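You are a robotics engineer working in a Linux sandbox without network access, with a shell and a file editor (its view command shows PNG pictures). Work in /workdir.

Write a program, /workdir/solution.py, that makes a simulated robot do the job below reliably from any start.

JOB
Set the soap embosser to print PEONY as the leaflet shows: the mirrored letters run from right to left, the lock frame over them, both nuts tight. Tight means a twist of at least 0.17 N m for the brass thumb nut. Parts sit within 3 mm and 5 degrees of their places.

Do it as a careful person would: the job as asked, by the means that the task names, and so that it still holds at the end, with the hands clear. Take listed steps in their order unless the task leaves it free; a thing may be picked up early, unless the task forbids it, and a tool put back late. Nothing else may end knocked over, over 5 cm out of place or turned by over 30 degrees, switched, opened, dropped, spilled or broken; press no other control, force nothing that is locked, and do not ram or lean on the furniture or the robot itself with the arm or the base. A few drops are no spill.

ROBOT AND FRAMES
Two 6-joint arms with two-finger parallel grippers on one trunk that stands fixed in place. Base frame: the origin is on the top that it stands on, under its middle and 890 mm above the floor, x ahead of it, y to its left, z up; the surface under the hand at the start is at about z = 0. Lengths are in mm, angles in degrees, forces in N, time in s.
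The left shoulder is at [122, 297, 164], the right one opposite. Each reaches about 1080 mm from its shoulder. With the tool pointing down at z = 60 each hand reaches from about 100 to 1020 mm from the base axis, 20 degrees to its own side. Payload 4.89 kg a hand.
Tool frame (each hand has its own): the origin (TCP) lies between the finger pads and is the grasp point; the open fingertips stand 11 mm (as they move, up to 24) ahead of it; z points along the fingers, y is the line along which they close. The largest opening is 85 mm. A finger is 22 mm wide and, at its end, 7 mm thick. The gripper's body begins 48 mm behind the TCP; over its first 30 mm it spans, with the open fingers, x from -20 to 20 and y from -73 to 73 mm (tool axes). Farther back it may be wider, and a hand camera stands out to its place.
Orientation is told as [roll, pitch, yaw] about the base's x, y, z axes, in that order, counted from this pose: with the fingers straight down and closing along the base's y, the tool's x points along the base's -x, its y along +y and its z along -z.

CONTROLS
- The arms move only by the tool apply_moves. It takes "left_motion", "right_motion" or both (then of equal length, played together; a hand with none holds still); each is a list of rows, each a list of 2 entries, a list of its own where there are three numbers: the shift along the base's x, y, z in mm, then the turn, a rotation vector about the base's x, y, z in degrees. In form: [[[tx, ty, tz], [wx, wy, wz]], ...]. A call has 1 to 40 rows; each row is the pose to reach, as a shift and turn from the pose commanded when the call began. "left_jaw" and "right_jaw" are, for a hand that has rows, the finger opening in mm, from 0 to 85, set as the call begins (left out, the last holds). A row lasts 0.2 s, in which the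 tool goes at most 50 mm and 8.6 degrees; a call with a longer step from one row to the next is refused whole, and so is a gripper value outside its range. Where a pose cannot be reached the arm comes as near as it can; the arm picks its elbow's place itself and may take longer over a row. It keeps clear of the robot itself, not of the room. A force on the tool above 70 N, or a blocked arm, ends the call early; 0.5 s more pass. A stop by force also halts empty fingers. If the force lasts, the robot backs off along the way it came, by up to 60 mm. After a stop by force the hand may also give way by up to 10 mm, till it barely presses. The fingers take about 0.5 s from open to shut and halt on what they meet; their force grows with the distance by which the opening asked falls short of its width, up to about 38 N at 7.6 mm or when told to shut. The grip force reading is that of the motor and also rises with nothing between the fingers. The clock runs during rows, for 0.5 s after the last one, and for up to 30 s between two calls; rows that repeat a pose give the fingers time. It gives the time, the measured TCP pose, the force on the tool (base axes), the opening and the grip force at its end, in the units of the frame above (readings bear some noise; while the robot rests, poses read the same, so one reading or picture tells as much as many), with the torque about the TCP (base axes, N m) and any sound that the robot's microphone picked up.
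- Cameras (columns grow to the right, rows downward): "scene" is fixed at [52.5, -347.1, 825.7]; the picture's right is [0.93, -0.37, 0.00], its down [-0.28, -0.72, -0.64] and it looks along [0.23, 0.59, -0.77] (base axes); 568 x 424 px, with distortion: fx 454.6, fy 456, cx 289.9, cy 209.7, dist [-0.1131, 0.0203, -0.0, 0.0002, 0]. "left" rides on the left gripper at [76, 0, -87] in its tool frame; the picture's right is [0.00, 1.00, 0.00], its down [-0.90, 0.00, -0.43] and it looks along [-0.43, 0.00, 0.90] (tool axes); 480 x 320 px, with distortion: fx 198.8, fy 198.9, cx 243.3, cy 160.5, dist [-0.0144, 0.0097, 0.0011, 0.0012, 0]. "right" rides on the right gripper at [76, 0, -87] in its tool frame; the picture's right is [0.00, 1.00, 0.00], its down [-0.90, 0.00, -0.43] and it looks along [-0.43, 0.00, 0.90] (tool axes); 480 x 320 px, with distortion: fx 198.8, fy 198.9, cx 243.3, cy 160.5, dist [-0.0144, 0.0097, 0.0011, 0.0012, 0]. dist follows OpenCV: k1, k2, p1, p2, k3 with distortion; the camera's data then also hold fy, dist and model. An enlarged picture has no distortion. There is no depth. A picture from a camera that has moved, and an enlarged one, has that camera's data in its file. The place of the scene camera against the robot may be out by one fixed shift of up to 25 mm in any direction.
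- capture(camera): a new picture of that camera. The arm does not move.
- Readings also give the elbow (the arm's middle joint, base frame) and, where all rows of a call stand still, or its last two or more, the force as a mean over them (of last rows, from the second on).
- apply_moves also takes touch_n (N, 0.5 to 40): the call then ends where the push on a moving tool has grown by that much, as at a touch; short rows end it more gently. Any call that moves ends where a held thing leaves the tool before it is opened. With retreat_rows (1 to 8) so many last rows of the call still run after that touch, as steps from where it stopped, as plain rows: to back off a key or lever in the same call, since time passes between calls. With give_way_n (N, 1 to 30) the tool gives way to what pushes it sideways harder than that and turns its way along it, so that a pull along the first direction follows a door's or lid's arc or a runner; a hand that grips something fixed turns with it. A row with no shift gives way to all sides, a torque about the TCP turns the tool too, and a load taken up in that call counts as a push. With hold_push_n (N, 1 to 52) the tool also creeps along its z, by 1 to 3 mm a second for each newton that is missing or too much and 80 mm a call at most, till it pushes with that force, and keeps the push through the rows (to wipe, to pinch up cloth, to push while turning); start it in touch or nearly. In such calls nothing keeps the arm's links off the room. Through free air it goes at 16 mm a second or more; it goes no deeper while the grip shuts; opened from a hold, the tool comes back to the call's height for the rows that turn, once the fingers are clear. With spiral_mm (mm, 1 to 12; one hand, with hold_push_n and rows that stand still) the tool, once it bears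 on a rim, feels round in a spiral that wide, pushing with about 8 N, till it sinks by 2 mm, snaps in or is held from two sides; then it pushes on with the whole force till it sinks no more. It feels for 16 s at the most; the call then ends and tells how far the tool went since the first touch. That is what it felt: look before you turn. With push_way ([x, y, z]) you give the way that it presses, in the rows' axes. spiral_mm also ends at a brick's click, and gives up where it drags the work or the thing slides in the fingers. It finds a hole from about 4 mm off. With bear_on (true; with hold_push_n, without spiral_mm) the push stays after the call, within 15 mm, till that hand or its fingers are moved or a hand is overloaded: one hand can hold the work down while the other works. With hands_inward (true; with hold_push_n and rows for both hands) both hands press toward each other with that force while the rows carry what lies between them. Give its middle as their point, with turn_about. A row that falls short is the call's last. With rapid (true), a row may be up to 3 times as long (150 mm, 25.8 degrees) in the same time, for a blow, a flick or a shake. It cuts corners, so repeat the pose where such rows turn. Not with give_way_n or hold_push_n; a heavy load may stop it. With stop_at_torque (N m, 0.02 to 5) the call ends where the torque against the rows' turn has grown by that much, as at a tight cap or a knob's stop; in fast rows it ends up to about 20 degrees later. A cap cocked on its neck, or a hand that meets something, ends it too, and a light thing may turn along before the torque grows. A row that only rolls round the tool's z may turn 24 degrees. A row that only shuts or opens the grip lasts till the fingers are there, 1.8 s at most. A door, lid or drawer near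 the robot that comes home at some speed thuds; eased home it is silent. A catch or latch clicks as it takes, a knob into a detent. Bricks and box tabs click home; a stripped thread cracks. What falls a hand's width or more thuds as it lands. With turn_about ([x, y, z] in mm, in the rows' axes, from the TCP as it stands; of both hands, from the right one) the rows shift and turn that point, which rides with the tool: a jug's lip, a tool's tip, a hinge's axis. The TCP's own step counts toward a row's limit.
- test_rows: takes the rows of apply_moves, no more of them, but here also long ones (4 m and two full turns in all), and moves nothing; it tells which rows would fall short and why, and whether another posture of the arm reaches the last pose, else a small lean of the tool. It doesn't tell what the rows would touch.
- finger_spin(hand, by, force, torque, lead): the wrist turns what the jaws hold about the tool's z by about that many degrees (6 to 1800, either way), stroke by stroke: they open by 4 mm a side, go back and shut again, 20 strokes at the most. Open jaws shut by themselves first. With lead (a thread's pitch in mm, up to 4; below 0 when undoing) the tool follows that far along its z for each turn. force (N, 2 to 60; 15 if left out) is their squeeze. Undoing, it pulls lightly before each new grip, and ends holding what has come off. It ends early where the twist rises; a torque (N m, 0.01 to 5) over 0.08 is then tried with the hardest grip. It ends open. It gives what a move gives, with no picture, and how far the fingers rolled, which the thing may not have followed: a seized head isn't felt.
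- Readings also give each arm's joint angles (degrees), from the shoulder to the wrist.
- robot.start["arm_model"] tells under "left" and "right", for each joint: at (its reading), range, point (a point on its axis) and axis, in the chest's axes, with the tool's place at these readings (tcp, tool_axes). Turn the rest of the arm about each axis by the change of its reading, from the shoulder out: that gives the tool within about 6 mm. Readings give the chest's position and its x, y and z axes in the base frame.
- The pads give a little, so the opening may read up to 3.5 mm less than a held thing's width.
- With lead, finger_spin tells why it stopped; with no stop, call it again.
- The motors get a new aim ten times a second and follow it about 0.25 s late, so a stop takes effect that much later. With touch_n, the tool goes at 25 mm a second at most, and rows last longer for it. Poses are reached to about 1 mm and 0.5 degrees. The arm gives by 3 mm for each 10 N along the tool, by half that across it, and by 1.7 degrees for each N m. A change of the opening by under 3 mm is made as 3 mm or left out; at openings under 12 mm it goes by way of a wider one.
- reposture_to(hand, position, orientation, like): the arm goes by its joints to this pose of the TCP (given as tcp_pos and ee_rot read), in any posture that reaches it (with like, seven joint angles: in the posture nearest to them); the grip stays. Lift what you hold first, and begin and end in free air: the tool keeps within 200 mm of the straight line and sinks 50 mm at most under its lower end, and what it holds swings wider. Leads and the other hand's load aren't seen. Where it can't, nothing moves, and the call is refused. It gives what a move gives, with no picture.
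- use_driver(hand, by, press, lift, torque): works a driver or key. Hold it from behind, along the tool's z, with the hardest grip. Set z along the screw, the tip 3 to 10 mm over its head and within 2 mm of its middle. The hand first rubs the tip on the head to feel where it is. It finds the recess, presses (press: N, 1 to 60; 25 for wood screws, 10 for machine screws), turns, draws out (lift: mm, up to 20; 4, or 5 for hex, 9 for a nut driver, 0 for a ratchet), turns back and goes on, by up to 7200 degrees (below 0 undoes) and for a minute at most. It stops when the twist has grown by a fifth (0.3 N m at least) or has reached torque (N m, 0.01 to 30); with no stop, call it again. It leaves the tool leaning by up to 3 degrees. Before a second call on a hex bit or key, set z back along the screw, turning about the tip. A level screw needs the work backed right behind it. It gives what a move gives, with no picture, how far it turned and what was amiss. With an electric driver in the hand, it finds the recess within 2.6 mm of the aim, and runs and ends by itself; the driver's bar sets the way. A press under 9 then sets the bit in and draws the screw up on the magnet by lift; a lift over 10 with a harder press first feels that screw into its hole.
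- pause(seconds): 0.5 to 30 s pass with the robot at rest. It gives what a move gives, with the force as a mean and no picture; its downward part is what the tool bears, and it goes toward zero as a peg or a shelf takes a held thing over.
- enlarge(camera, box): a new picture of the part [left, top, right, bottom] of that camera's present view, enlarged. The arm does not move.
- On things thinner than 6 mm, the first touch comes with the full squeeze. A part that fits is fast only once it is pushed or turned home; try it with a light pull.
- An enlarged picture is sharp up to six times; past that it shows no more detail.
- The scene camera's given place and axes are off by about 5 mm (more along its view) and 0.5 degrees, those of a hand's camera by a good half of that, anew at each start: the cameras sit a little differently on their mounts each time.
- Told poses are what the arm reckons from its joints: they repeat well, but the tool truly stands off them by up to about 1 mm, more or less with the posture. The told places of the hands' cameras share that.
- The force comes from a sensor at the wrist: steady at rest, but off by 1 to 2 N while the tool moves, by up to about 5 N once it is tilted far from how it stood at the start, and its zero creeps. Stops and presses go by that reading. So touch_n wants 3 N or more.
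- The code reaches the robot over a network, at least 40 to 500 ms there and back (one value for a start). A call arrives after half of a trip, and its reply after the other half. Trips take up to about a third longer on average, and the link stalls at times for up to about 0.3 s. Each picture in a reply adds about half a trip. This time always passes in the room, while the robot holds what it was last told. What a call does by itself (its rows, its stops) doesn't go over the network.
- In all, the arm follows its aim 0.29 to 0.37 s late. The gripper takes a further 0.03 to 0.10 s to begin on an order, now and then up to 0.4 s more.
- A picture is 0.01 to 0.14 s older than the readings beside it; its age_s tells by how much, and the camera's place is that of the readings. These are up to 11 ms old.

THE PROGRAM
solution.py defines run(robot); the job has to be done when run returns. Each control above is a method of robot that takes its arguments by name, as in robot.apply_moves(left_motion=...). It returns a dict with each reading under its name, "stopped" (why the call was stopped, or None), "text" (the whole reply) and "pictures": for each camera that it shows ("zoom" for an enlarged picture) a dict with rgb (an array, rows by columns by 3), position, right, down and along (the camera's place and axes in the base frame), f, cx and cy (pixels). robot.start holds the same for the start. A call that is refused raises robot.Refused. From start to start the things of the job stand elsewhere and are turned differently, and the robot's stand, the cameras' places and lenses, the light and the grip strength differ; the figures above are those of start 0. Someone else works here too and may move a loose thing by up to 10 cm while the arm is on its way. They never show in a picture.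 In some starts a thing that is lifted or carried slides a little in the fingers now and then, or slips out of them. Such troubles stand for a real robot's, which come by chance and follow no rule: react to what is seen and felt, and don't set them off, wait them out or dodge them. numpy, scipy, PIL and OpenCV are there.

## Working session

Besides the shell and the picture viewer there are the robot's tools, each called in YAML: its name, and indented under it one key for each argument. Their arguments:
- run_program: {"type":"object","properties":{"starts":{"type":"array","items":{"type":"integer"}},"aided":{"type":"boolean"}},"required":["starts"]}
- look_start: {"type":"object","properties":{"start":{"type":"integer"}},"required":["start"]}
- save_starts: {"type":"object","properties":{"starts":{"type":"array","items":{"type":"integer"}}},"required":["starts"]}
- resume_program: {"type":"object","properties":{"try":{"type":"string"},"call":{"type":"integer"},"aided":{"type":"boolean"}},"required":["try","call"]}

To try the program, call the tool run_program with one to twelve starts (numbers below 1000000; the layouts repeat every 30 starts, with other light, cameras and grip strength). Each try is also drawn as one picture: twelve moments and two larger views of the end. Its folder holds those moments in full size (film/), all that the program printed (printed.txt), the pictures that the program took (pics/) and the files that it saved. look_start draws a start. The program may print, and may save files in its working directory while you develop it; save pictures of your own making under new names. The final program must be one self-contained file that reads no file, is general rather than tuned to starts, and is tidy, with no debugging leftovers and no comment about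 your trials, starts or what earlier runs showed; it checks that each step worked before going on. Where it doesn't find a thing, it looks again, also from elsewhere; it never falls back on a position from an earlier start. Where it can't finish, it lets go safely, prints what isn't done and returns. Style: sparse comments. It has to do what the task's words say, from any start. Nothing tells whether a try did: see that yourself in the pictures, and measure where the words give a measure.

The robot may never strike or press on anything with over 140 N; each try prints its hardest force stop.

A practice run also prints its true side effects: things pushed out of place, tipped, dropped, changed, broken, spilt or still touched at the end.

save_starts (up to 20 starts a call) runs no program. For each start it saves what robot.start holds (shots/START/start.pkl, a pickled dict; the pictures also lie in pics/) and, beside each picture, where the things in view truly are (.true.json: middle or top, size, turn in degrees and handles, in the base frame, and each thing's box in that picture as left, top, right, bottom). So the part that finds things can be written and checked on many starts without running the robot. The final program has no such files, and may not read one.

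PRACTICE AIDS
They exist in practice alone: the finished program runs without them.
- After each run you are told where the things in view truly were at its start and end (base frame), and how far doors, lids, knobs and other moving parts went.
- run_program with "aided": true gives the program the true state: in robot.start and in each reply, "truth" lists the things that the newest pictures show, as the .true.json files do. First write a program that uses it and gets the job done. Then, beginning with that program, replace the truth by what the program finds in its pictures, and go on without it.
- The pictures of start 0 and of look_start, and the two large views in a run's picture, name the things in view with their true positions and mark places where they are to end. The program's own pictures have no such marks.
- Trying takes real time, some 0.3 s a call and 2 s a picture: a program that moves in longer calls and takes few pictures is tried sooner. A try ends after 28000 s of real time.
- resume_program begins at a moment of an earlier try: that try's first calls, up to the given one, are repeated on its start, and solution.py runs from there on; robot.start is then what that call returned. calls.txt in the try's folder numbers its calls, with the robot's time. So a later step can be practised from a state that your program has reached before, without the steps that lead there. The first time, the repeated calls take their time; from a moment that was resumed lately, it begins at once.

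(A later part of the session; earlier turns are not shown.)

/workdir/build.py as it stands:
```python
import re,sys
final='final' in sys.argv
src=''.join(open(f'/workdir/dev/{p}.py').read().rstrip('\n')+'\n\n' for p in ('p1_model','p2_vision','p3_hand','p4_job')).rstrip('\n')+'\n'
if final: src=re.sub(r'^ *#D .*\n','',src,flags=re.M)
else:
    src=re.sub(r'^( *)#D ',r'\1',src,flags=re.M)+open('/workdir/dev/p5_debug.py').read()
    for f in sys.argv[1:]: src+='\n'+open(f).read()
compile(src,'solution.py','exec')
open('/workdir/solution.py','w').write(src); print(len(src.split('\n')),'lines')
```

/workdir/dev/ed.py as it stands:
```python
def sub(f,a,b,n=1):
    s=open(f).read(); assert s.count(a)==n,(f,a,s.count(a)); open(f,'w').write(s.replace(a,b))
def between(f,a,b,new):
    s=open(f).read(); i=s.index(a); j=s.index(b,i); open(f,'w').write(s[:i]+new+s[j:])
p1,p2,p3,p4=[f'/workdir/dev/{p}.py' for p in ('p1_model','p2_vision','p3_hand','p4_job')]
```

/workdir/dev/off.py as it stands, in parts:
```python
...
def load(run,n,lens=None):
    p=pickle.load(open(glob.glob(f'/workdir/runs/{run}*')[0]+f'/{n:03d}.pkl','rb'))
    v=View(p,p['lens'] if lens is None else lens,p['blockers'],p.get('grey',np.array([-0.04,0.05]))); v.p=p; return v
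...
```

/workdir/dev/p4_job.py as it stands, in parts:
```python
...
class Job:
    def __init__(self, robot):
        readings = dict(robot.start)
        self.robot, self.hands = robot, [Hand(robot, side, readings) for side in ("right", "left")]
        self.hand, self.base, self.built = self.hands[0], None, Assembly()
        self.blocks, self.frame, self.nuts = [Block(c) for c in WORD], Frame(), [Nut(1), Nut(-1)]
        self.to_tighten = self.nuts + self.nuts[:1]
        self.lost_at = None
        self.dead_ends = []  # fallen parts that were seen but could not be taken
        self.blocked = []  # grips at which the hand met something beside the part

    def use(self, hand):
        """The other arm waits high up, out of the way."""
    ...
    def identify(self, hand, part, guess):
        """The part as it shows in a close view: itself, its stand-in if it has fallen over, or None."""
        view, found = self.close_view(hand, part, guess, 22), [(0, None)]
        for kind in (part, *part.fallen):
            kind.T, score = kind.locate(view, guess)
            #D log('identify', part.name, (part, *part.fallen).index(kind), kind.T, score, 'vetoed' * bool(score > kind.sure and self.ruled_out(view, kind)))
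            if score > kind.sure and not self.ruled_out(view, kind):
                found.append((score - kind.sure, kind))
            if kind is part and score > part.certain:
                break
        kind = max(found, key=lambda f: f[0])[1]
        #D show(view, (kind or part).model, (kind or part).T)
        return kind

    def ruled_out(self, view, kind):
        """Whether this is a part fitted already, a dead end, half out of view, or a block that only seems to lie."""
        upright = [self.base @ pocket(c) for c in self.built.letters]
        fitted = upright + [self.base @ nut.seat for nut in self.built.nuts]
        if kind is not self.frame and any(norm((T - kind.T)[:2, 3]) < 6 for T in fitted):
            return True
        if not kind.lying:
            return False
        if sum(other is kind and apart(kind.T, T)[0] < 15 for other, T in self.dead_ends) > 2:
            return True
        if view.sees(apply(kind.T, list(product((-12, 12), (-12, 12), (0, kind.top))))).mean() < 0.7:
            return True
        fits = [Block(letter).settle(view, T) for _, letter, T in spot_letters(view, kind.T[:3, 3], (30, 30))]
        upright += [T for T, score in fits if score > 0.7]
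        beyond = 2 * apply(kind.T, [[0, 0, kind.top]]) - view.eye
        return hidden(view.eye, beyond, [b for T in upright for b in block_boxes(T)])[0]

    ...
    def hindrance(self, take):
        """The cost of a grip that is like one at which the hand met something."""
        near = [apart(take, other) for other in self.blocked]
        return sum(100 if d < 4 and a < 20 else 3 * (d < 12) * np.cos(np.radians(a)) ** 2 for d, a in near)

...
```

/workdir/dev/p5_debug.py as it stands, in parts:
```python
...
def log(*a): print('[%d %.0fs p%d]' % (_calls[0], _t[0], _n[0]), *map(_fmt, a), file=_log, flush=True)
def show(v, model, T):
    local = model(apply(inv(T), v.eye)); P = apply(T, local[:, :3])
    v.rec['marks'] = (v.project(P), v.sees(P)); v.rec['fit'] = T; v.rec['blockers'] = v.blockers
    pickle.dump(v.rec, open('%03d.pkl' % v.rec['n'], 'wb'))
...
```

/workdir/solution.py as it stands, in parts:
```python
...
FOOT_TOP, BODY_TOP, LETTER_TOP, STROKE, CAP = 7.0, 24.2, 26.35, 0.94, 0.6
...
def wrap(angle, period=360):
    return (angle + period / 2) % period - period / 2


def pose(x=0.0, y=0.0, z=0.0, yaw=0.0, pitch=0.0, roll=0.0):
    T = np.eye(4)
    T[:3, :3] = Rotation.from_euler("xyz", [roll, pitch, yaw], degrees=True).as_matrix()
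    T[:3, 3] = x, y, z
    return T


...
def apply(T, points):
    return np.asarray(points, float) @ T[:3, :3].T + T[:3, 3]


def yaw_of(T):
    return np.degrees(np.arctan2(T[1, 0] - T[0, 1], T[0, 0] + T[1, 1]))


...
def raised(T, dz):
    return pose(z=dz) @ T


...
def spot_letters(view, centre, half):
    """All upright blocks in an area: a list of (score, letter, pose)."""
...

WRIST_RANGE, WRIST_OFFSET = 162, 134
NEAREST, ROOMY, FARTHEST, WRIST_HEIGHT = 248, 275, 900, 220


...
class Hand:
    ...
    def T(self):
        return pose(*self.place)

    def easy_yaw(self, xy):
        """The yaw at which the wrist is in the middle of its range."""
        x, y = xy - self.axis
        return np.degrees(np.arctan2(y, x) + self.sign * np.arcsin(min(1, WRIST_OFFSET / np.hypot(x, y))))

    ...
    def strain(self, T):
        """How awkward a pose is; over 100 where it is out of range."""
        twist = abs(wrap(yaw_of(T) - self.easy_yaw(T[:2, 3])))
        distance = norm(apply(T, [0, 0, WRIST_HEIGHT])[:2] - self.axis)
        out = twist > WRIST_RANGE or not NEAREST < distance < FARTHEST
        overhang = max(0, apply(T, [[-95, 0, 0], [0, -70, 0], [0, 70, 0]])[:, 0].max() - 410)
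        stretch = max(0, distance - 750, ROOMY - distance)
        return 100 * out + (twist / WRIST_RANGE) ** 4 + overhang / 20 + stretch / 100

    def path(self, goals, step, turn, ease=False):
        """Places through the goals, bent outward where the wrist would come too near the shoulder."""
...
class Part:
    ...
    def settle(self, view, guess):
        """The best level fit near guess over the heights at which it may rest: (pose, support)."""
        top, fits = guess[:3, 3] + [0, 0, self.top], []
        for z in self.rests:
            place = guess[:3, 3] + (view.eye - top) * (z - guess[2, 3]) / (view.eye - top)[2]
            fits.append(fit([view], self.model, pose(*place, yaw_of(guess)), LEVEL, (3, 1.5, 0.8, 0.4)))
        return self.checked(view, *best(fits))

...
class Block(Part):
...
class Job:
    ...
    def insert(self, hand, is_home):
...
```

```bash
cd /workdir; ls runs | tail -12; cut -c1-200 runs/042_start19/log.txt | grep -v "identify\|read \|truth in hand" | sed -n '/DROP lock/,$p' | head -120
```

```text
040_start19
040_start23
040_start26
040_start29
040_start8
041_start26
042_start17
042_start19
042_start20
042_start21
042_start23
042_start26
[412 1038s p162] DROP lock frame 24 28 <4.09 10.65 49.29 | -5.13 0.30 -0.10>
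[415 1040s p163]    TRUTH lock frame [291.0, -92.0, 37.0] 43 [20.0, 53.0]
[415 1040s p163] TROUBLE dropped on purpose
[479 1152s p219] spots 0.33 <224.00 49.80 8.00 | -90.00 0.00 0.00> 0.33 <222.00 29.80 8.00 | 90.00 0.00 0.00> 0.33 <316.00 145.80 8.00 | 90.00 0.00 0.00> 0.33 <338.00 143.80 8.00 | 90.00 0.00 0.00> 0.
[479 1152s p219] grip left 3.26 <292.13 -95.38 61.02 | 18.16 0.46 42.87> <239.20 49.80 33.25 | -90.00 0.00 0.00> 9 0
[481 1161s p220] hover <288.38 -89.37 40.32 | 23.38 -0.00 0.00> 0.42
[481 1161s p220] TROUBLE it is not where it was
[547 1278s p276] spots 0.33 <336.00 139.40 8.00 | 90.00 0.00 0.00> 0.33 <316.00 139.40 8.00 | 90.00 0.00 0.00> 0.33 <318.00 139.40 8.00 | 90.00 0.00 0.00> 0.33 <336.00 139.40 8.00 | -90.00 0.00 0.00> 
[547 1278s p276] grip left 3.34 <292.48 -95.00 61.71 | 18.22 0.39 43.12> <331.20 139.40 33.25 | -90.00 0.00 0.00> 9 0
[549 1287s p277] hover <291.02 -88.78 33.18 | 18.45 -0.24 43.29> 0.60
[552 1295s p277] at grasp <0.20 0.88 1.11 | 0.21 -0.29 -0.09>
[553 1296s p277] held 9.60 <-0.41 -15.20 -26.80 | 0.00 0.00 0.00>
[557 1308s p277] set down <316.49 139.45 10.75 | -90.00 0.10 0.20> 9.60
[564 1316s p281] grip left 0.20 <316.80 140.21 34.96 | -90.11 3.87 0.44> <287.84 -78.38 44.70 | -156.57 0.00 0.00> 40 0
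[566 1326s p282] hover <316.71 141.52 11.19 | -90.07 3.88 -0.67> 0.79
[569 1332s p282] at grasp <0.34 -0.18 -0.31 | 0.17 0.22 0.26>
[570 1334s p282] held 40.00 <-0.24 0.00 -23.49 | 0.00 0.00 0.00>
[573 1340s p283] check_hold 40.00 [-0.36 -0.39 -0.  ] <-0.60 -0.39 -23.49 | -0.00 -0.63 0.36> 0.90
[574 1340s p284] sight_base <288.02 -78.55 -0.04 | -156.59 -0.00 0.00> 0.67
[577 1347s p284] lowered <0.20 -0.76 18.06 | 0.09 0.17 -0.04> [0.2, 0.7, 0.7]
[578 1364s p284] spiral <-0.89 0.36 17.66 | -0.81 0.47 0.06> [1.5, 1.7, 8.2] None
[581 1367s p285] check_hold 40.00 [ 0.18 -0.2  -0.  ] <-0.42 -0.59 -23.50 | -0.18 -0.98 0.35> 0.86
[582 1367s p286] sight_base <287.89 -78.29 -0.05 | -156.58 -0.00 0.00> 0.71
[587 1375s p286] lowered <-0.06 -0.17 18.07 | 0.10 0.02 0.04> [0.4, 0.0, 0.8]
[588 1393s p286] spiral <2.36 1.60 15.78 | -0.39 0.52 -0.06> [3.8, 1.6, 7.5] None
[591 1395s p287] check_hold 40.00 [-0.16  0.05  0.02] <-0.59 -0.54 -23.48 | -0.04 -0.32 -0.05> 0.88
[592 1395s p288] sight_base <288.21 -78.56 0.03 | -156.46 0.00 -0.00> 0.73
[595 1402s p288] lowered <0.02 -0.04 18.50 | 0.02 -0.01 0.25> [0.6, -0.1, 1.1]
[596 1420s p288] spiral <-1.67 1.18 18.39 | -1.38 -0.21 0.25> [-1.8, -0.9, 7.4] None
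[597 1421s p288] TROUBLE it did not go in
[602 1431s p289] set down <316.44 141.85 11.64 | -90.23 3.98 -0.85> 40.00
[611 1440s p294] grip left 0.20 <318.09 140.23 36.63 | -90.24 3.03 0.28> <288.21 -78.56 44.70 | -156.46 0.00 0.00> 40 0
[613 1451s p295] hover <317.76 141.52 11.24 | -90.29 3.82 -0.09> 0.82
[616 1457s p295] at grasp <0.53 0.41 0.05 | -0.31 0.28 -0.09>
[617 1459s p295] held 40.00 <-0.27 0.00 -23.85 | 0.00 0.00 0.00>
[620 1465s p296] check_hold 40.00 [ 0.05 -0.38 -0.  ] <-0.22 -0.38 -23.85 | 0.18 -0.76 0.29> 0.82
[621 1465s p297] sight_base <287.95 -78.69 0.07 | -156.48 0.00 -0.00> 0.70
[628 1475s p297] lowered <0.07 0.68 18.58 | -0.05 0.04 0.30> [0.7, 0.3, 0.9]
[629 1493s p297] spiral <-1.50 2.22 18.29 | -1.25 0.14 0.30> [0.1, -0.2, 7.2] None
[632 1495s p298] check_hold 40.00 [ 0.09 -0.02  0.  ] <-0.13 -0.40 -23.85 | 0.13 -0.93 0.27> 0.92
[633 1495s p299] sight_base <287.97 -78.81 0.15 | -156.40 0.00 -0.00> 0.73
[640 1506s p299] lowered <0.00 0.22 16.40 | 0.04 -0.13 0.17> [0.8, 0.0, 1.1]
[641 1513s p299] spiral <-0.04 -0.25 12.10 | -0.38 -0.03 0.87> [1.9, -1.3, 0.8] stopped in row 3 (left hand): it sank and bears again, or is held from two sides; the commanded pose is now the measured
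[644 1515s p300] check_hold 40.00 [-0.31 -0.09  0.02] <-0.44 -0.48 -23.83 | 0.10 -1.16 0.61> 0.93
[645 1515s p301] sight_base <288.05 -78.46 0.05 | -156.39 0.00 -0.00> 0.73
[650 1524s p301] lowered <0.13 0.59 12.94 | 0.00 -0.06 0.21> [0.1, 0.3, 0.8]
[651 1530s p301] spiral <-0.16 0.34 12.53 | -0.41 -0.06 0.61> [1.5, -0.7, 0.5] stopped in row 3 (left hand): it sank and bears again, or is held from two sides; the commanded pose is now the measured 
[652 1531s p301] TROUBLE it did not go in
[656 1540s p302] set down <318.23 141.42 11.00 | -90.39 3.84 0.12> 40.00
[665 1549s p307] grip left 0.20 <319.89 140.32 35.58 | -90.46 3.29 -0.03> <288.05 -78.46 44.70 | -156.39 0.00 0.00> 40 0
[667 1561s p308] hover <319.08 141.29 11.10 | -90.52 3.76 -0.31> 0.80
[670 1567s p308] at grasp <-0.12 -0.49 -0.76 | 0.22 -0.07 0.19>
[671 1569s p308] held 40.00 <0.10 0.00 -23.14 | 0.00 0.00 0.00>
[674 1574s p309] check_hold 40.00 [ 0.18 -0.52 -0.  ] <0.28 -0.52 -23.14 | 0.08 -0.15 -0.10> 0.87
[675 1574s p310] sight_base <288.09 -78.65 0.15 | -156.44 0.00 -0.00> 0.66
[680 1584s p310] lowered <-0.39 0.44 12.71 | 0.13 -0.05 -0.40> [0.1, 0.2, 1.2]
[681 1590s p310] spiral <0.87 -0.33 12.40 | -0.58 0.65 0.70> [0.9, -0.7, 0.5] stopped in row 3 (left hand): it sank and bears again, or is held from two sides; the commanded pose is now the measured o
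[684 1592s p311] check_hold 40.00 [-0.59 -0.17 -0.  ] <-0.31 -0.70 -23.15 | 0.11 -0.19 0.13> 0.90
[685 1592s p312] sight_base <288.06 -78.51 0.11 | -156.40 0.00 -0.00> 0.69
[691 1603s p312] lowered <-0.32 0.18 12.75 | -0.09 -0.19 -0.37> [0.6, -0.3, 1.0]
[692 1608s p312] spiral <-0.33 -0.08 12.24 | 0.11 -0.29 0.53> [1.8, -1.1, 0.7] stopped in row 3 (left hand): it sank and bears again, or is held from two sides; the commanded pose is now the measured 
[695 1610s p313] check_hold 40.00 [ 0.47  0.33 -0.  ] <0.16 -0.37 -23.15 | 0.10 -0.53 0.14> 0.83
[696 1610s p314] sight_base <288.10 -78.50 0.12 | -156.45 0.00 -0.00> 0.74
[703 1622s p314] lowered <0.61 0.65 12.63 | 0.15 -0.23 0.04> [0.8, -0.7, 0.8]
[704 1628s p314] spiral <0.42 0.16 12.33 | 0.55 -0.33 0.74> [1.4, -1.3, 0.3] stopped in row 3 (left hand): it sank and bears again, or is held from two sides; the commanded pose is now the measured on
[705 1629s p314] TROUBLE it did not go in
[709 1638s p315] set down <319.37 141.14 13.10 | -90.60 3.67 -0.05> 40.00
[718 1647s p320] grip left 0.20 <320.42 140.13 35.84 | -90.62 3.27 -0.14> <288.10 -78.50 44.70 | -156.45 0.00 0.00> 40 0
[720 1659s p321] hover <320.15 141.10 11.13 | -90.69 3.78 -1.94> 0.79
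[723 1665s p321] at grasp <0.34 -0.23 -0.05 | 0.28 -0.19 -0.28>
[724 1667s p321] held 40.00 <-0.41 0.00 -23.74 | 0.00 0.00 0.00>
[727 1672s p322] check_hold 40.00 [ 0.14 -0.47 -0.  ] <-0.26 -0.47 -23.75 | -0.23 -0.40 0.69> 0.85
[728 1672s p323] sight_base <288.06 -78.60 0.07 | -156.41 0.00 -0.00> 0.70
[733 1682s p323] lowered <0.26 0.05 12.89 | -0.22 0.09 0.09> [0.3, -0.6, 1.0]
[734 1687s p323] spiral <-0.40 -0.19 12.48 | -0.62 -0.20 0.79> [1.5, -0.6, 0.4] stopped in row 3 (left hand): it sank and bears again, or is held from two sides; the commanded pose is now the measured
[737 1690s p324] check_hold 40.00 [-0.11 -0.01 -0.01] <-0.37 -0.48 -23.76 | 0.01 -0.38 1.25> 0.93
[738 1690s p325] sight_base <287.85 -78.38 0.07 | -156.47 0.00 -0.00> 0.67
[745 1701s p325] lowered <0.13 0.39 12.79 | -0.02 0.12 0.35> [0.6, -0.1, 0.8]
[746 1707s p325] spiral <0.03 0.04 12.47 | -0.12 -0.18 1.35> [1.4, -1.2, 0.3] stopped in row 3 (left hand): it sank and bears again, or is held from two sides; the commanded pose is now the measured o
[749 1709s p326] check_hold 40.00 [-0.26 -0.42 -0.01] <-0.63 -0.90 -23.77 | 0.07 -0.92 1.88> 0.85
[750 1709s p327] sight_base <288.08 -78.41 0.11 | -156.46 0.00 -0.00> 0.67
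[757 1721s p327] lowered <-0.99 0.14 12.77 | 0.06 -0.12 0.18> [0.7, -0.5, 0.7]
[758 1726s p327] spiral <0.82 -0.05 12.57 | -0.84 0.38 0.48> [1.8, 0.7, 0.8] stopped in row 3 (left hand): it sank and bears again, or is held from two sides; the commanded pose is now the measured on
[759 1727s p327] TROUBLE it did not go in
[763 1736s p328] set down <320.32 140.59 11.88 | -90.47 3.79 -2.01> 40.40
[772 1745s p333] grip left 0.20 <322.80 139.33 36.08 | -90.08 3.24 -0.03> <288.08 -78.41 44.70 | -156.46 0.00 0.00> 40 0
[774 1757s p334] hover <322.45 140.51 11.65 | -90.08 3.34 0.71> 0.76
[777 1764s p334] at grasp <-0.54 -0.56 -0.43 | -0.02 0.16 0.19>
[778 1765s p334] held 40.00 <0.71 0.00 -23.26 | 0.00 0.00 0.00>
[781 1771s p335] check_hold 40.00 [ 0.14 -0.91 -0.01] <0.85 -0.91 -23.27 | 0.15 -0.31 0.37> 0.86
[782 1771s p336] sight_base <288.08 -78.14 0.05 | -156.51 0.00 -0.00> 0.65
[786 1780s p336] lowered <0.38 0.76 14.07 | 0.05 0.19 0.27> [0.9, -0.1, 0.8]
[787 1786s p336] spiral <0.53 0.47 13.17 | -0.15 0.09 0.77> [1.5, -1.2, 0.3] stopped in row 3 (left hand): it sank and bears again, or is held from two sides; the commanded pose is now the measured on
[790 1788s p337] check_hold 40.00 [-0.46 -0.08 -5.49] <0.39 -0.99 -28.76 | 0.08 0.04 0.27> 0.83
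[791 1788s p338] sight_base <288.14 -78.37 0.07 | -156.50 0.00 -0.00> 0.68
[795 1796s p338] lowered <-0.13 0.44 15.09 | 0.19 -0.26 -0.13> [0.2, 0.1, -0.7]
[796 1814s p338] spiral <0.16 0.14 10.66 | 0.19 0.34 1.07> [1.5, 2.4, 7.9] None
[799 1816s p339] check_hold 40.00 [ 0.34  0.44 -0.  ] <0.73 -0.55 -28.76 | -0.25 -0.67 0.49> 0.86
[800 1816s p340] sight_base <288.01 -78.59 0.11 | -156.39 0.00 -0.00> 0.73
[806 1827s p340] lowered <0.16 0.46 10.93 | -0.25 -0.07 0.29> [0.5, -0.6, 0.6]
[807 1838s p340] spiral <-0.10 0.64 10.43 | 0.15 -0.17 0.59> [0.6, -0.3, 0.9] stopped in row 3 (left hand): it sank and bears again, or is held from two sides; the commanded pose is now the measured o
[808 1840s p340] TROUBLE it did not go in
[812 1849s p341] set down <322.60 140.23 9.17 | -90.15 3.84 0.97> 40.00
[821 1858s p346] grip left 0.20 <324.01 138.91 36.54 | -89.72 3.09 -0.03> <288.01 -78.59 44.70 | -156.39 0.00 0.00> 40 0
[823 1869s p347] hover <323.61 140.19 11.56 | -89.74 3.29 -1.67> 0.78
[826 1875s p347] at grasp <-0.20 -0.02 0.48 | 0.25 0.20 0.35>
[827 1877s p347] held 40.00 <0.28 0.00 -24.18 | 0.00 0.00 0.00>
[830 1883s p348] check_hold 40.00 [-0.18 -0.28 -0.01] <0.10 -0.28 -24.19 | -0.15 -0.49 0.15> 0.93
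[831 1883s p349] sight_base <288.16 -78.51 0.16 | -156.47 0.00 -0.00> 0.65
[834 1890s p349] lowered <-0.24 0.44 13.66 | 0.12 -0.19 -0.15> [0.7, -0.4, 0.6]
[835 1896s p349] spiral <0.22 -0.14 12.86 | 0.31 -0.09 1.05> [0.9, -1.9, 0.4] stopped in row 3 (left hand): it sank and bears again, or is held from two sides; the commanded pose is now the measured o
[838 1898s p350] check_hold 40.00 [ 0.6   0.06 -0.  ] <0.70 -0.23 -24.19 | -0.06 -0.87 0.49> 0.90
[839 1898s p351] sight_base <287.88 -78.68 0.14 | -156.38 0.00 -0.00> 0.68
[842 1906s p351] lowered <0.07 0.78 13.17 | -0.08 -0.07 0.19> [0.7, -0.6, 0.1]
[843 1920s p351] spiral <1.05 1.00 12.49 | -0.05 -0.17 -1.41> [1.2, 1.0, 1.0] stopped in row 3 (left hand): it sank and bears again, or is held from two sides; the commanded pose is now the measured o
[846 1922s p352] check_hold 40.00 [-0.55 -0.14  0.01] <0.14 -0.37 -24.18 | -0.18 -1.46 1.00> 0.88
[847 1922s p353] sight_base <287.92 -78.68 0.24 | -156.41 0.00 -0.00> 0.69
[856 1936s p353] lowered <-0.18 0.57 13.09 | 0.06 -0.26 0.00> [0.8, -0.4, 0.5]
[857 1948s p353] spiral <1.40 0.26 11.69 | -0.95 -0.06 0.20> [0.5, -0.4, 1.0] stopped in row 3 (left hand): it sank and bears again, or is held from two sides; the commanded pose is now the measured o
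[858 1949s p353] TROUBLE it did not go in
```

```bash
cd /workdir; cut -c1-230 runs/042_start17/log.txt | grep -v "identify\|read \|truth in hand\|spots" | sed -n '/DROP nut/,$p' | head -70; echo; grep -h "grip " runs/04[02]_start*/log.txt | awk '{print}' | python3 -c "
import sys,re
import numpy as np
for l in sys.stdin:
    m=re.findall(r'<([^>]*)>',l)
    if len(m)<2 or ' grip ' not in l: continue
    side=l.split(' grip ')[1].split()[0]
    P=[[float(v) for v in s.replace('|','').split()] for s in m[:2]]
    for k,p in enumerate(P):
        if abs(p[4])>20: print(side,'take put'.split()[k],p)
" | sort | uniq | head -120
```

```text
[912 2399s p357] DROP nut at the P end 7 9 <102.75 17.48 49.53 | -3.94 0.21 0.21>
[915 2401s p358] TROUBLE dropped on purpose
[922 2404s p364] grip right 0.30 <259.29 -213.92 37.03 | 15.00 -0.00 -0.00> <242.09 -71.21 58.03 | 24.54 0.00 0.00> 24 0
[924 2411s p365] hover <259.60 -213.51 8.03 | -119.95 0.00 0.00> 0.94
[927 2416s p365] at grasp <0.43 0.83 0.24 | -0.25 0.20 -0.20>
[928 2417s p365] held 24.70 <-0.21 -0.00 -29.27 | -135.00 0.00 0.00>
[931 2420s p366] check_hold 24.70 [-0.29 -0.24 -0.01] <-0.50 -0.24 -29.28 | -135.00 0.00 -0.01> 0.93
[932 2420s p367] sight_base <269.46 2.30 0.01 | -110.43 0.00 -0.00> 0.92
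[939 2430s p367] lowered <0.01 0.12 5.71 | 0.23 0.14 -0.15> [-0.2, 0.4, -2.5]
[940 2435s p367] turned <0.82 -0.99 5.21 | -139.87 -0.21 0.34> [-4.2, -2.4, 3.4] None
[941 2437s p367] pulled True <0.82 -0.94 5.21 | -139.97 -0.14 0.27> [-0.9, 0.2, -1.1]
[942 2439s p367] STATE {'grey': [[-0.011, 0.028], [-0.037, 0.059]], 'lens': [[-0.192, -1.556, -1.32, -0.022, -0.353, -0.019, 0.214, -0.122, 0.268], [-1.164, 1.243, -8.617, 0.179, -0.526, -0.264, -0.477, -0.445, -0.3]], 'axis': [[6
[948 2446s p370] grip right 1.90 <199.27 -130.58 26.79 | 0.02 -25.00 0.00> <282.00 -303.18 33.80 | 90.00 60.00 -0.00> 24 0
[950 2454s p371] hover <210.44 -130.88 0.03 | -11.81 -0.00 -0.00> 0.84
[953 2460s p371] at grasp <0.57 0.63 -0.17 | 0.10 0.20 -0.16>
[954 2461s p371] held 24.70 <-2.59 0.00 -28.41 | 0.00 25.00 0.00>
[958 2474s p371] set down <281.87 -328.58 19.59 | 88.17 84.90 -1.69> 24.70
[969 2498s p377] grip left 7.29 <277.98 -333.92 29.78 | 87.34 -25.00 -0.00> <268.00 -257.55 35.14 | 90.00 60.00 -0.00> 24 0
[971 2505s p378] hover <281.17 -322.14 8.02 | 88.11 -0.00 0.00> 0.74
[973 2507s p379] hover <281.03 -322.06 7.98 | 94.49 0.00 -0.00> 0.65
[976 2515s p379] at grasp <-0.03 -0.62 1.05 | 0.10 -0.10 -0.16>
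[977 2518s p379] held 25.20 <-2.10 0.00 -32.60 | 0.00 25.00 0.00>
[980 2525s p379] STOPPED apply_moves stopped in row 9 (left hand): the arm was blocked (forearm on something outside); the commanded pose is now the measured one <271.60 -258.40 68.30 | 89.50 60.40 -0.70> 25.20
[980 2525s p379] TROUBLE the left arm did not get there: stopped in row 9 (left hand): the arm was blocked (forearm on something outside); the commanded pose is now the measured one
[984 2534s p380] set down <281.33 -321.71 8.04 | 94.46 0.10 -0.09> 25.20
[996 2565s p385] grip left 6.46 <274.15 -336.23 29.76 | 86.28 -25.00 -0.00> <268.00 -261.85 35.14 | 90.00 60.00 -0.00> 24 0
[998 2572s p386] hover <277.98 -321.52 8.03 | 89.71 -0.00 0.00> 0.72
[1000 2575s p387] hover <277.92 -321.74 7.99 | 91.77 -0.00 -0.00> 0.74
[1003 2582s p387] at grasp <0.24 0.17 -0.20 | -0.16 0.10 -0.27>
[1004 2584s p387] held 24.00 <-2.20 0.00 -31.95 | 0.00 25.00 0.00>
[1007 2591s p387] STOPPED apply_moves stopped in row 9 (left hand): the arm was blocked (forearm on something outside); the commanded pose is now the measured one <268.60 -263.30 57.20 | 89.00 60.60 -1.20> 24.00
[1007 2591s p387] TROUBLE the left arm did not get there: stopped in row 9 (left hand): the arm was blocked (forearm on something outside); the commanded pose is now the measured one
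[1012 2601s p388] set down <277.85 -322.10 8.21 | 91.78 -0.00 0.18> 24.00
[1025 2635s p394] grip left 6.96 <275.00 -336.36 29.77 | 87.91 -25.00 -0.00> <280.00 -264.55 35.14 | 90.00 60.00 -0.00> 24 0
[1027 2642s p395] hover <278.01 -322.32 8.03 | 89.82 -0.00 0.00> 0.68
[1029 2645s p396] hover <278.08 -318.46 0.09 | 91.41 0.00 -0.00> 0.65
[1031 2648s p397] hover <278.07 -322.41 8.04 | 89.78 -0.00 -0.00> 0.68
[1034 2656s p397] at grasp <-0.16 -0.38 -0.28 | 0.02 0.30 -0.19>
[1035 2658s p397] held 24.50 <-1.73 0.00 -31.74 | 0.00 25.00 0.00>
[1039 2666s p397] STOPPED apply_moves stopped in row 5 (left hand): the arm was blocked (forearm on something outside); the commanded pose is now the measured one <281.80 -266.00 50.90 | 89.60 60.20 -0.80> 24.50
[1039 2666s p397] set down <282.04 -294.40 36.63 | 85.57 85.19 -4.74> 24.50
[1039 2666s p397] TROUBLE there was no room to set it down
[1044 2676s p398] set down <277.83 -322.26 8.30 | 89.64 -0.00 0.09> 24.50
[1057 2709s p404] grip left 7.20 <277.62 -334.57 37.78 | 89.59 -25.00 0.00> <268.00 -263.45 35.14 | 90.00 60.00 -0.00> 24 0
[1059 2716s p405] hover <277.72 -322.36 8.03 | 88.46 0.00 -0.00> 0.67
[1062 2724s p405] at grasp <-0.84 -0.32 0.27 | 0.13 0.10 -0.14>
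[1063 2726s p405] held 24.50 <-1.90 0.00 -32.34 | 0.00 25.00 0.00>
[1066 2734s p405] STOPPED apply_moves stopped in row 8 (left hand): the arm was blocked (forearm on something outside); the commanded pose is now the measured one <272.00 -265.20 67.90 | 89.80 60.50 -0.30> 24.50
[1066 2734s p405] TROUBLE the left arm did not get there: stopped in row 8 (left hand): the arm was blocked (forearm on something outside); the commanded pose is now the measured one
[1070 2743s p406] set down <277.34 -322.21 8.01 | 88.38 -0.10 0.18> 24.50
[1083 2776s p412] grip left 7.09 <275.40 -335.48 29.78 | 86.41 -25.00 0.00> <276.00 -262.85 35.14 | 90.00 60.00 -0.00> 24 0
[1085 2784s p413] hover <278.91 -321.26 8.03 | 86.24 0.00 -0.00> 0.72
[1087 2786s p414] hover <278.96 -321.20 8.02 | 84.37 0.00 0.00> 0.69
[1090 2794s p414] at grasp <-0.18 0.49 0.19 | -0.25 0.10 -0.02>
[1091 2796s p414] held 24.70 <-1.98 0.00 -32.29 | 0.00 25.00 0.00>
[1094 2804s p414] STOPPED apply_moves stopped in row 9 (left hand): the arm was blocked (forearm on something outside); the commanded pose is now the measured one <281.40 -264.10 63.60 | 90.20 60.10 0.30> 24.70
[1094 2804s p414] TROUBLE the left arm did not get there: stopped in row 9 (left hand): the arm was blocked (forearm on something outside); the commanded pose is now the measured one
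[1098 2812s p415] set down <279.19 -321.11 8.10 | 84.46 -0.00 -0.09> 24.70
[1110 2844s p420] grip left 6.95 <275.15 -335.17 29.79 | 83.16 -25.00 -0.00> <264.00 -263.65 35.14 | 90.00 60.00 -0.00> 24 0
[1112 2851s p421] hover <278.93 -321.28 8.05 | 85.70 -0.00 0.00> 0.71
[1114 2854s p422] hover <279.35 -321.26 8.04 | 85.19 -0.00 0.00> 0.77
[1117 2861s p422] at grasp <-0.07 -0.03 -0.10 | -0.26 0.10 0.08>
[1118 2863s p422] held 24.50 <-1.76 0.00 -31.77 | 0.00 25.00 0.00>
[1121 2870s p422] STOPPED apply_moves stopped in row 9 (left hand): the arm was blocked (forearm on something outside); the commanded pose is now the measured one <264.20 -263.20 55.10 | 90.30 60.00 0.30> 24.50
[1121 2870s p422] TROUBLE the left arm did not get there: stopped in row 9 (left hand): the arm was blocked (forearm on something outside); the commanded pose is now the measured one
[1126 2880s p423] set down <279.76 -321.11 8.02 | 85.30 0.20 0.00> 24.50
[1138 2910s p428] grip left 6.81 <283.80 -333.84 37.79 | 83.41 -25.00 0.00> <270.00 -262.65 35.14 | 90.00 60.00 -0.00> 24 0
[1140 2918s p429] hover <285.13 -321.89 8.01 | 83.66 -0.00 -0.00> 0.67
[1143 2926s p429] at grasp <0.20 -0.05 0.25 | 0.03 -0.20 -0.18>
[1144 2927s p429] held 24.50 <-2.42 0.00 -32.12 | 0.00 25.00 0.00>

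left put [190.0, -1.32, 33.8, -90.0, 60.0, 0.0]
left put [190.0, -4.59, 38.96, -90.0, 60.0, 0.0]
left put [190.0, -42.49, 38.96, -90.0, 60.0, 0.0]
left put [190.0, 154.21, 38.96, -90.0, 60.0, 0.0]
left put [190.0, 20.88, 33.8, -90.0, 60.0, 0.0]
left put [190.0, 37.81, 38.96, -90.0, 60.0, 0.0]
left put [190.0, 50.21, 38.96, -90.0, 60.0, 0.0]
left put [190.0, 85.31, 38.96, -90.0, 60.0, 0.0]
left put [194.0, 95.68, 35.85, -90.0, 60.0, 0.0]
left put [200.0, -22.52, 33.8, -90.0, 60.0, 0.0]
left put [204.0, 28.41, 38.96, -90.0, 60.0, 0.0]
left put [204.0, 6.41, 38.96, -90.0, 60.0, 0.0]
left put [210.0, 133.68, 35.85, -90.0, 60.0, 0.0]
left put [220.0, -43.38, 35.85, 90.0, 60.0, -0.0]
left put [220.0, -57.48, 35.85, 90.0, 60.0, -0.0]
left put [220.0, -88.11, 38.96, 90.0, 60.0, -0.0]
left put [222.0, 28.11, 38.96, -90.0, 60.0, 0.0]
left put [226.0, 216.81, 38.96, -90.0, 60.0, 0.0]
left put [230.0, -2.82, 35.85, -90.0, 60.0, 0.0]
left put [236.0, 226.81, 38.96, -90.0, 60.0, 0.0]
left put [238.0, 105.11, 38.96, -90.0, 60.0, 0.0]
left put [238.0, 227.91, 38.96, -90.0, 60.0, 0.0]
left put [240.0, 96.25, 35.14, -90.0, 60.0, 0.0]
left put [242.0, 96.25, 35.14, -90.0, 60.0, 0.0]
left put [244.0, 56.61, 38.96, -90.0, 60.0, 0.0]
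left put [246.0, 75.48, 35.85, -90.0, 60.0, 0.0]
left put [254.0, -183.68, 33.8, 90.0, 60.0, -0.0]
left put [254.0, 113.11, 38.96, -90.0, 60.0, 0.0]
left put [262.0, 295.51, 38.96, -90.0, 60.0, 0.0]
left put [264.0, -263.65, 35.14, 90.0, 60.0, -0.0]
left put [264.0, 439.19, 38.96, 90.0, 60.0, -0.0]
left put [266.0, 96.91, 38.96, -90.0, 60.0, 0.0]
left put [268.0, -237.55, 35.14, 90.0, 60.0, -0.0]
left put [268.0, -257.55, 35.14, 90.0, 60.0, -0.0]
left put [268.0, -261.85, 35.14, 90.0, 60.0, -0.0]
left put [268.0, -263.45, 35.14, 90.0, 60.0, -0.0]
left put [270.0, -262.65, 35.14, 90.0, 60.0, -0.0]
left put [272.0, -237.55, 35.14, 90.0, 60.0, -0.0]
left put [276.0, -262.85, 35.14, 90.0, 60.0, -0.0]
left put [280.0, -264.55, 35.14, 90.0, 60.0, -0.0]
left put [288.0, 95.61, 38.96, -90.0, 60.0, 0.0]
left put [294.0, -218.02, 33.8, -90.0, 60.0, 0.0]
left put [298.0, -186.31, 38.96, 90.0, 60.0, -0.0]
left put [306.0, 193.91, 38.96, -90.0, 60.0, 0.0]
left put [316.0, 215.51, 38.96, -90.0, 60.0, 0.0]
left put [328.0, 246.99, 38.96, 90.0, 60.0, -0.0]
left put [334.0, 233.58, 35.85, -90.0, 60.0, 0.0]
left put [336.0, -190.61, 38.96, 90.0, 60.0, -0.0]
left put [346.0, 120.81, 38.96, -90.0, 60.0, 0.0]
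left put [346.0, 349.81, 38.96, -90.0, 60.0, 0.0]
left put [366.0, 379.29, 38.96, 90.0, 60.0, -0.0]
left take [181.03, 67.74, 26.77, -29.91, -25.0, 0.0]
left take [185.4, 30.32, 29.78, -88.27, -25.0, -0.0]
left take [188.19, 70.91, 27.41, -90.5, -25.0, -0.0]
left take [188.74, 52.44, 29.79, -90.04, -25.0, -0.0]
left take [219.06, 8.86, 35.4, 89.41, -25.0, 0.0]
left take [225.64, 166.64, 27.39, 36.46, -25.0, 0.0]
left take [225.72, 198.28, 27.4, 88.86, -25.0, 0.0]
left take [231.52, -212.27, 26.8, -69.99, -25.0, 0.0]
left take [253.44, 61.81, 27.39, -179.11, -25.0, -0.0]
left take [254.14, 138.12, 31.93, -102.39, -25.0, -0.0]
left take [259.09, -23.73, 47.44, 27.29, -25.0, -0.0]
left take [267.03, 38.77, 27.38, 87.79, -25.0, 0.0]
left take [270.14, -183.71, 26.76, -62.2, -25.0, 0.0]
left take [270.35, 246.53, 35.4, -123.62, -25.0, -0.0]
left take [271.97, 117.58, 39.5, 17.55, -23.75, 15.79]
left take [272.03, 51.25, 19.88, 56.71, -43.21, 11.91]
left take [273.98, -333.62, 37.81, 89.09, -25.0, 0.0]
left take [274.15, -336.23, 29.76, 86.28, -25.0, -0.0]
left take [275.0, -336.36, 29.77, 87.91, -25.0, -0.0]
left take [275.15, -335.17, 29.79, 83.16, -25.0, -0.0]
left take [275.4, -335.48, 29.78, 86.41, -25.0, 0.0]
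left take [277.62, -334.57, 37.78, 89.59, -25.0, 0.0]
left take [277.98, -333.92, 29.78, 87.34, -25.0, -0.0]
left take [280.96, 114.66, 27.39, -0.66, -25.0, -0.0]
left take [282.57, 70.94, 27.39, -161.43, -25.0, -0.0]
left take [282.72, -335.89, 29.79, 87.48, -25.0, -0.0]
left take [283.8, -333.84, 37.79, 83.41, -25.0, 0.0]
left take [285.66, -150.24, 31.56, 2.36, -26.27, -24.91]
left take [290.84, -144.99, 24.44, -58.17, -42.27, -18.53]
left take [304.06, -151.29, 24.07, -172.0, -36.63, 23.5]
left take [304.36, 132.48, 27.39, 55.74, -25.0, 0.0]
left take [305.34, -7.75, 27.38, -145.62, -25.0, -0.0]
left take [308.77, -6.62, 27.38, -145.16, -25.0, -0.0]
left take [316.24, 220.8, 35.41, -97.56, -25.0, -0.0]
left take [317.87, 383.92, 30.71, -129.27, -21.29, 2.22]
left take [322.1, 51.99, 27.4, -89.75, -25.0, -0.0]
left take [330.37, 371.62, 35.43, -90.54, -25.0, 0.0]
left take [335.66, -25.46, 51.96, -107.38, -25.0, -0.0]
left take [340.05, 384.22, 35.44, -90.57, -25.0, 0.0]
left take [343.27, 42.39, 27.4, -147.31, -25.0, -0.0]
left take [346.18, 381.95, 35.45, -90.49, -25.0, -0.0]
left take [348.55, 45.25, 60.04, -14.46, -24.62, 4.43]
left take [352.04, 185.31, 35.42, -97.41, -25.0, -0.0]
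left take [354.43, 231.43, 35.41, -92.01, -25.0, 0.0]
left take [357.7, 112.91, 27.42, -176.97, -25.0, 0.0]
left take [368.15, 62.5, 47.44, -106.56, -25.0, 0.0]
left take [368.4, 64.53, 44.01, -105.25, -45.06, -0.41]
left take [375.91, 87.83, 31.93, -176.56, -25.0, -0.0]
left take [378.41, 71.49, 30.43, -37.19, -27.06, 6.84]
right put [190.0, 44.79, 38.96, 90.0, 60.0, -0.0]
right put [194.0, 121.45, 35.14, 90.0, 60.0, -0.0]
right put [208.0, 22.51, 38.96, -90.0, 60.0, 0.0]
right put [222.0, -73.71, 38.96, 90.0, 60.0, -0.0]
right put [224.0, 140.21, 38.96, -90.0, 60.0, 0.0]
right put [244.0, 49.09, 38.96, 90.0, 60.0, -0.0]
right put [252.0, 157.49, 38.96, 90.0, 60.0, -0.0]
right put [254.0, 181.14, 37.19, -90.0, 60.0, 0.0]
right put [262.0, -169.95, 35.14, 90.0, 60.0, -0.0]
right put [262.0, 203.91, 38.96, -90.0, 60.0, 0.0]
right put [264.0, 28.69, 38.96, 90.0, 60.0, -0.0]
right put [266.0, 201.91, 38.96, -90.0, 60.0, 0.0]
right put [276.0, -302.68, 33.8, 90.0, 60.0, -0.0]
right put [276.0, -379.45, 35.14, 90.0, 60.0, -0.0]
right put [278.0, -166.95, 35.14, 90.0, 60.0, -0.0]
right put [280.0, -305.28, 33.8, 90.0, 60.0, -0.0]
right put [282.0, -303.18, 33.8, 90.0, 60.0, -0.0]
right put [282.0, -317.25, 35.14, 90.0, 60.0, -0.0]
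right put [292.0, -312.51, 38.96, 90.0, 60.0, -0.0]
right put [294.0, -269.55, 35.14, 90.0, 60.0, -0.0]
```

```bash
cd /workdir; grep -H "was blocked" runs/0[34]*/log.txt | sed 's/; the commanded pose is now the measured one//' | grep STOPPED | cut -c1-220 | awk '{print}' | head -50; python3 - <<'E'
import pickle,numpy as np
s=pickle.load(open('/workdir/shots/0/start.pkl','rb'))
import json
print(json.dumps(s['arm_model']['left'],default=lambda o:np.asarray(o).tolist()))
E
```

```text
runs/036_start5/log.txt:[132 376s p78] STOPPED apply_moves stopped in row 11 (right hand): the arm was blocked (forearm on something outside) <349.10 466.20 49.50 | -89.20 60.50 1.10> 19.30
runs/039_start10/log.txt:[287 715s p215] STOPPED apply_moves stopped in row 11 (right hand): the arm was blocked (forearm on something outside) <241.50 292.70 41.10 | -90.00 60.10 -0.00> 18.80
runs/040_start23/log.txt:[210 407s p78] STOPPED apply_moves stopped in row 12 (right hand): the arm was blocked (forearm on something outside) <258.30 207.20 52.80 | -89.70 60.20 0.60> 18.80
runs/040_start23/log.txt:[242 492s p89] STOPPED apply_moves stopped in row 9 (right hand): the arm was blocked (forearm on something outside) <265.90 201.60 42.30 | -89.90 60.00 0.30> 18.80
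runs/040_start8/log.txt:[60 138s p24] STOPPED apply_moves stopped in row 15 (left hand): the arm was blocked (forearm on something outside) <219.30 -57.60 30.00 | 89.70 60.00 -0.60> 13.50
runs/042_start17/log.txt:[980 2525s p379] STOPPED apply_moves stopped in row 9 (left hand): the arm was blocked (forearm on something outside) <271.60 -258.40 68.30 | 89.50 60.40 -0.70> 25.20
runs/042_start17/log.txt:[1007 2591s p387] STOPPED apply_moves stopped in row 9 (left hand): the arm was blocked (forearm on something outside) <268.60 -263.30 57.20 | 89.00 60.60 -1.20> 24.00
runs/042_start17/log.txt:[1039 2666s p397] STOPPED apply_moves stopped in row 5 (left hand): the arm was blocked (forearm on something outside) <281.80 -266.00 50.90 | 89.60 60.20 -0.80> 24.50
runs/042_start17/log.txt:[1066 2734s p405] STOPPED apply_moves stopped in row 8 (left hand): the arm was blocked (forearm on something outside) <272.00 -265.20 67.90 | 89.80 60.50 -0.30> 24.50
runs/042_start17/log.txt:[1094 2804s p414] STOPPED apply_moves stopped in row 9 (left hand): the arm was blocked (forearm on something outside) <281.40 -264.10 63.60 | 90.20 60.10 0.30> 24.70
runs/042_start17/log.txt:[1121 2870s p422] STOPPED apply_moves stopped in row 9 (left hand): the arm was blocked (forearm on something outside) <264.20 -263.20 55.10 | 90.30 60.00 0.30> 24.50
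runs/042_start17/log.txt:[1147 2935s p429] STOPPED apply_moves stopped in row 9 (left hand): the arm was blocked (forearm on something outside) <275.00 -263.50 65.90 | 89.80 60.40 -0.50> 24.50
runs/042_start20/log.txt:[149 278s p54] STOPPED apply_moves stopped in row 3 (left hand): the arm was blocked (forearm on something outside) <220.10 -88.40 50.60 | 90.00 59.80 -0.30> 18.90
runs/042_start21/log.txt:[630 1359s p255] STOPPED apply_moves stopped in row 7 (left hand): the arm was blocked (forearm on something outside) <270.00 -234.60 53.90 | 89.80 59.80 -0.30> 24.40
{"at": [-26.68, -8.94, 0.0, 111.64, 102.62, 90.0, -26.7], "range": [[-170.0, 170.0], [-95.0, 112.0], [0.0, 0.0], [2.0, 164.0], [-66.0, 273.0], [-170.0, 170.0], [-175.0, 175.0]], "point": [[60.0, 420.0, 0.0], [122.0, 296.7, 0.0], [122.0, 296.7, 0.0], [4.2, 384.1, 419.9], [345.9, 555.8, 333.7], [402.9, 442.3, 333.7], [492.1, 487.1, 233.5]], "axis": [[0.0, 0.0, -1.0], [-0.4489, 0.8936, 0.0], [0.0, 0.0, 0.0], [-0.4489, 0.8936, 0.0], [0.4489, -0.8936, 0.0], [0.8936, 0.4489, -0.0015], [0.0014, 0.0006, 1.0]], "slides": [false, false, false, false, false, false, false], "tcp": [491.9, 487.1, 91.5], "tool_axes": [[-1.0, 0.0004, 0.0014], [0.0004, 1.0, -0.0006], [-0.0014, -0.0006, -1.0]]}
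```

```bash
cd /workdir; cat > /tmp/e.py <<'E'
exec(open('/workdir/dev/ed.py').read())
sub(p3,'''WRIST_RANGE, WRIST_OFFSET = 162, 134
NEAREST, ROOMY, FARTHEST, WRIST_HEIGHT = 248, 275, 900, 220
''','''WRIST_RANGE, WRIST_OFFSET, WRIST_HEIGHT, WRIST_LINK = 162, 134, 220, 100
NEAREST, ROOMY, FARTHEST, LOWEST = 248, 275, 900, 110
''')
sub(p3,'''        """How awkward a pose is; over 100 where it is out of range."""
        twist = abs(wrap(yaw_of(T) - self.easy_yaw(T[:2, 3])))
        distance = norm(apply(T, [0, 0, WRIST_HEIGHT])[:2] - self.axis)
        out = twist > WRIST_RANGE or not NEAREST < distance < FARTHEST
''','''        """How awkward a pose is; over 100 where it is out of range or brings the forearm down low."""
        twist, wrist = abs(wrap(yaw_of(T) - self.easy_yaw(T[:2, 3]))), apply(T, [0, 0, WRIST_HEIGHT])
        distance = norm(wrist[:2] - self.axis)
        outward, _, up = apply(pose(yaw=-self.easy_yaw(wrist[:2])), T[:3, 2])
        forearm = wrist[2] + WRIST_LINK * outward / np.hypot(outward, up)
        out = twist > WRIST_RANGE or not NEAREST < distance < FARTHEST or forearm < LOWEST
''')
sub(p4,'''        self.blocked = []  # grips at which the hand met something beside the part
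''','''        self.blocked = []  # grips at which the hand met something beside the part
        self.neighbours = []  # where other blocks stand close to the block that was found last
''')
sub(p4,'''        #D show(view, (kind or part).model, (kind or part).T)
        return kind
''','''        #D show(view, (kind or part).model, (kind or part).T)
        around = self.blocks_around(view, kind.T) if kind and part in self.blocks else []
        self.neighbours = [raised(T, BODY_TOP)[:3, 3] for T in around if norm((T - kind.T)[:2, 3]) > 10]
        #D if kind: log('neighbours', [apply(inv(kind.T), p).round(1).tolist() for p in self.neighbours])
        return kind

    def blocks_around(self, view, T):
        fits = [Block(letter).settle(view, guess) for _, letter, guess in spot_letters(view, T[:3, 3], (30, 30))]
        return [found for found, score in fits if score > 0.7]
''')
sub(p4,'''        fits = [Block(letter).settle(view, T) for _, letter, T in spot_letters(view, kind.T[:3, 3], (30, 30))]
        upright += [T for T, score in fits if score > 0.7]
        beyond''','''        upright += self.blocks_around(view, kind.T)
        beyond''')
sub(p4,'''        """The cost of a grip that is like one at which the hand met something."""
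        near =''','''        """The cost of a grip that would catch a second block, or is like one at which the hand met something."""
        if any((abs(apply(inv(take), top)[:2]) < (16.5, 12)).all() for top in self.neighbours):
            return 100
        near =''')
E
python /tmp/e.py && python build.py dev/x_drop.py && python - <<'E'
import sys; sys.path.insert(0,'/workdir')
import os; os.chdir('/tmp')
import numpy as np, re, glob
import solution as S
class H(S.Hand):
    def __init__(s,side): s.sign=1 if side=='left' else -1; s.axis=np.array([60,420*s.sign])
hs={k:H(k) for k in ('left','right')}
def fore(h,T):
    w=S.apply(T,[0,0,220]); o,_,u=S.apply(S.pose(yaw=-h.easy_yaw(w[:2])),T[:3,2]); return w[2]+100*o/np.hypot(o,u)
rows=[]
for f in glob.glob('/workdir/runs/04[02]_*/log.txt'):
    L=open(f).read().split('\n')
    for i,l in enumerate(L):
        if ' grip ' in l and l.count('<')>=2:
            side=l.split(' grip ')[1].split()[0]
            P=[[float(v) for v in s.replace('|','').split()] for s in re.findall(r'<([^>]*)>',l)[:2]]
            nxt=[]
            for m in L[i+1:]:
                if ' grip ' in m: break
                nxt.append(m)
            rows.append((min(fore(hs[side],S.pose(*p)) for p in P),any('forearm' in m for m in nxt),side,P[1]))
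rows.sort()
for r in rows[:40]: print(round(r[0]),*r[1:])
print(len(rows))
E
```

```text
1567 lines
64 True left [264.0, -263.65, 35.14, 90.0, 60.0, -0.0]
64 True left [268.0, -263.45, 35.14, 90.0, 60.0, -0.0]
64 True left [268.0, -261.85, 35.14, 90.0, 60.0, -0.0]
64 True left [270.0, -262.65, 35.14, 90.0, 60.0, -0.0]
64 True left [268.0, -257.55, 35.14, 90.0, 60.0, -0.0]
65 True left [276.0, -262.85, 35.14, 90.0, 60.0, -0.0]
65 True left [280.0, -264.55, 35.14, 90.0, 60.0, -0.0]
65 False left [254.0, -183.68, 33.8, 90.0, 60.0, -0.0]
65 False left [254.0, -183.68, 33.8, 90.0, 60.0, -0.0]
65 True left [268.0, -237.55, 35.14, 90.0, 60.0, -0.0]
65 False left [272.0, -237.55, 35.14, 90.0, 60.0, -0.0]
68 False right [254.0, 181.14, 37.19, -90.0, 60.0, 0.0]
70 True right [262.0, 203.91, 38.96, -90.0, 60.0, 0.0]
70 True right [266.0, 201.91, 38.96, -90.0, 60.0, 0.0]
71 False right [224.0, 140.21, 38.96, -90.0, 60.0, 0.0]
72 False left [298.0, -186.31, 38.96, 90.0, 60.0, -0.0]
74 False left [336.0, -190.61, 38.96, 90.0, 60.0, -0.0]
74 True left [220.0, -88.11, 38.96, 90.0, 60.0, -0.0]
74 True left [220.0, -57.48, 35.85, 90.0, 60.0, -0.0]
74 False right [352.0, 198.31, 38.96, -90.0, 60.0, 0.0]
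76 False left [220.0, -43.38, 35.85, 90.0, 60.0, -0.0]
77 False right [350.0, 110.95, 35.14, -90.0, 60.0, 0.0]
81 False right [208.0, 22.51, 38.96, -90.0, 60.0, 0.0]
154 False left [294.0, -218.02, 33.8, -90.0, 60.0, 0.0]
179 False left [222.0, 28.11, 38.96, -90.0, 60.0, 0.0]
184 False left [200.0, -22.52, 33.8, -90.0, 60.0, 0.0]
184 False left [190.0, 20.88, 33.8, -90.0, 60.0, 0.0]
185 False right [252.0, 157.49, 38.96, 90.0, 60.0, -0.0]
185 False right [280.0, -305.28, 33.8, 90.0, 60.0, -0.0]
188 False left [190.0, -1.32, 33.8, -90.0, 60.0, 0.0]
194 False left [238.0, 227.91, 38.96, -90.0, 60.0, 0.0]
195 False right [244.0, 49.09, 38.96, 90.0, 60.0, -0.0]
196 False left [294.0, -218.02, 33.8, -90.0, 60.0, 0.0]
198 False left [240.0, 96.25, 35.14, -90.0, 60.0, 0.0]
199 False right [276.0, -379.45, 35.14, 90.0, 60.0, -0.0]
200 False right [282.0, -303.18, 33.8, 90.0, 60.0, -0.0]
201 False left [254.0, 113.11, 38.96, -90.0, 60.0, 0.0]
201 False left [242.0, 96.25, 35.14, -90.0, 60.0, 0.0]
204 False left [346.0, 349.81, 38.96, -90.0, 60.0, 0.0]
205 False right [222.0, -73.71, 38.96, 90.0, 60.0, -0.0]
311
```

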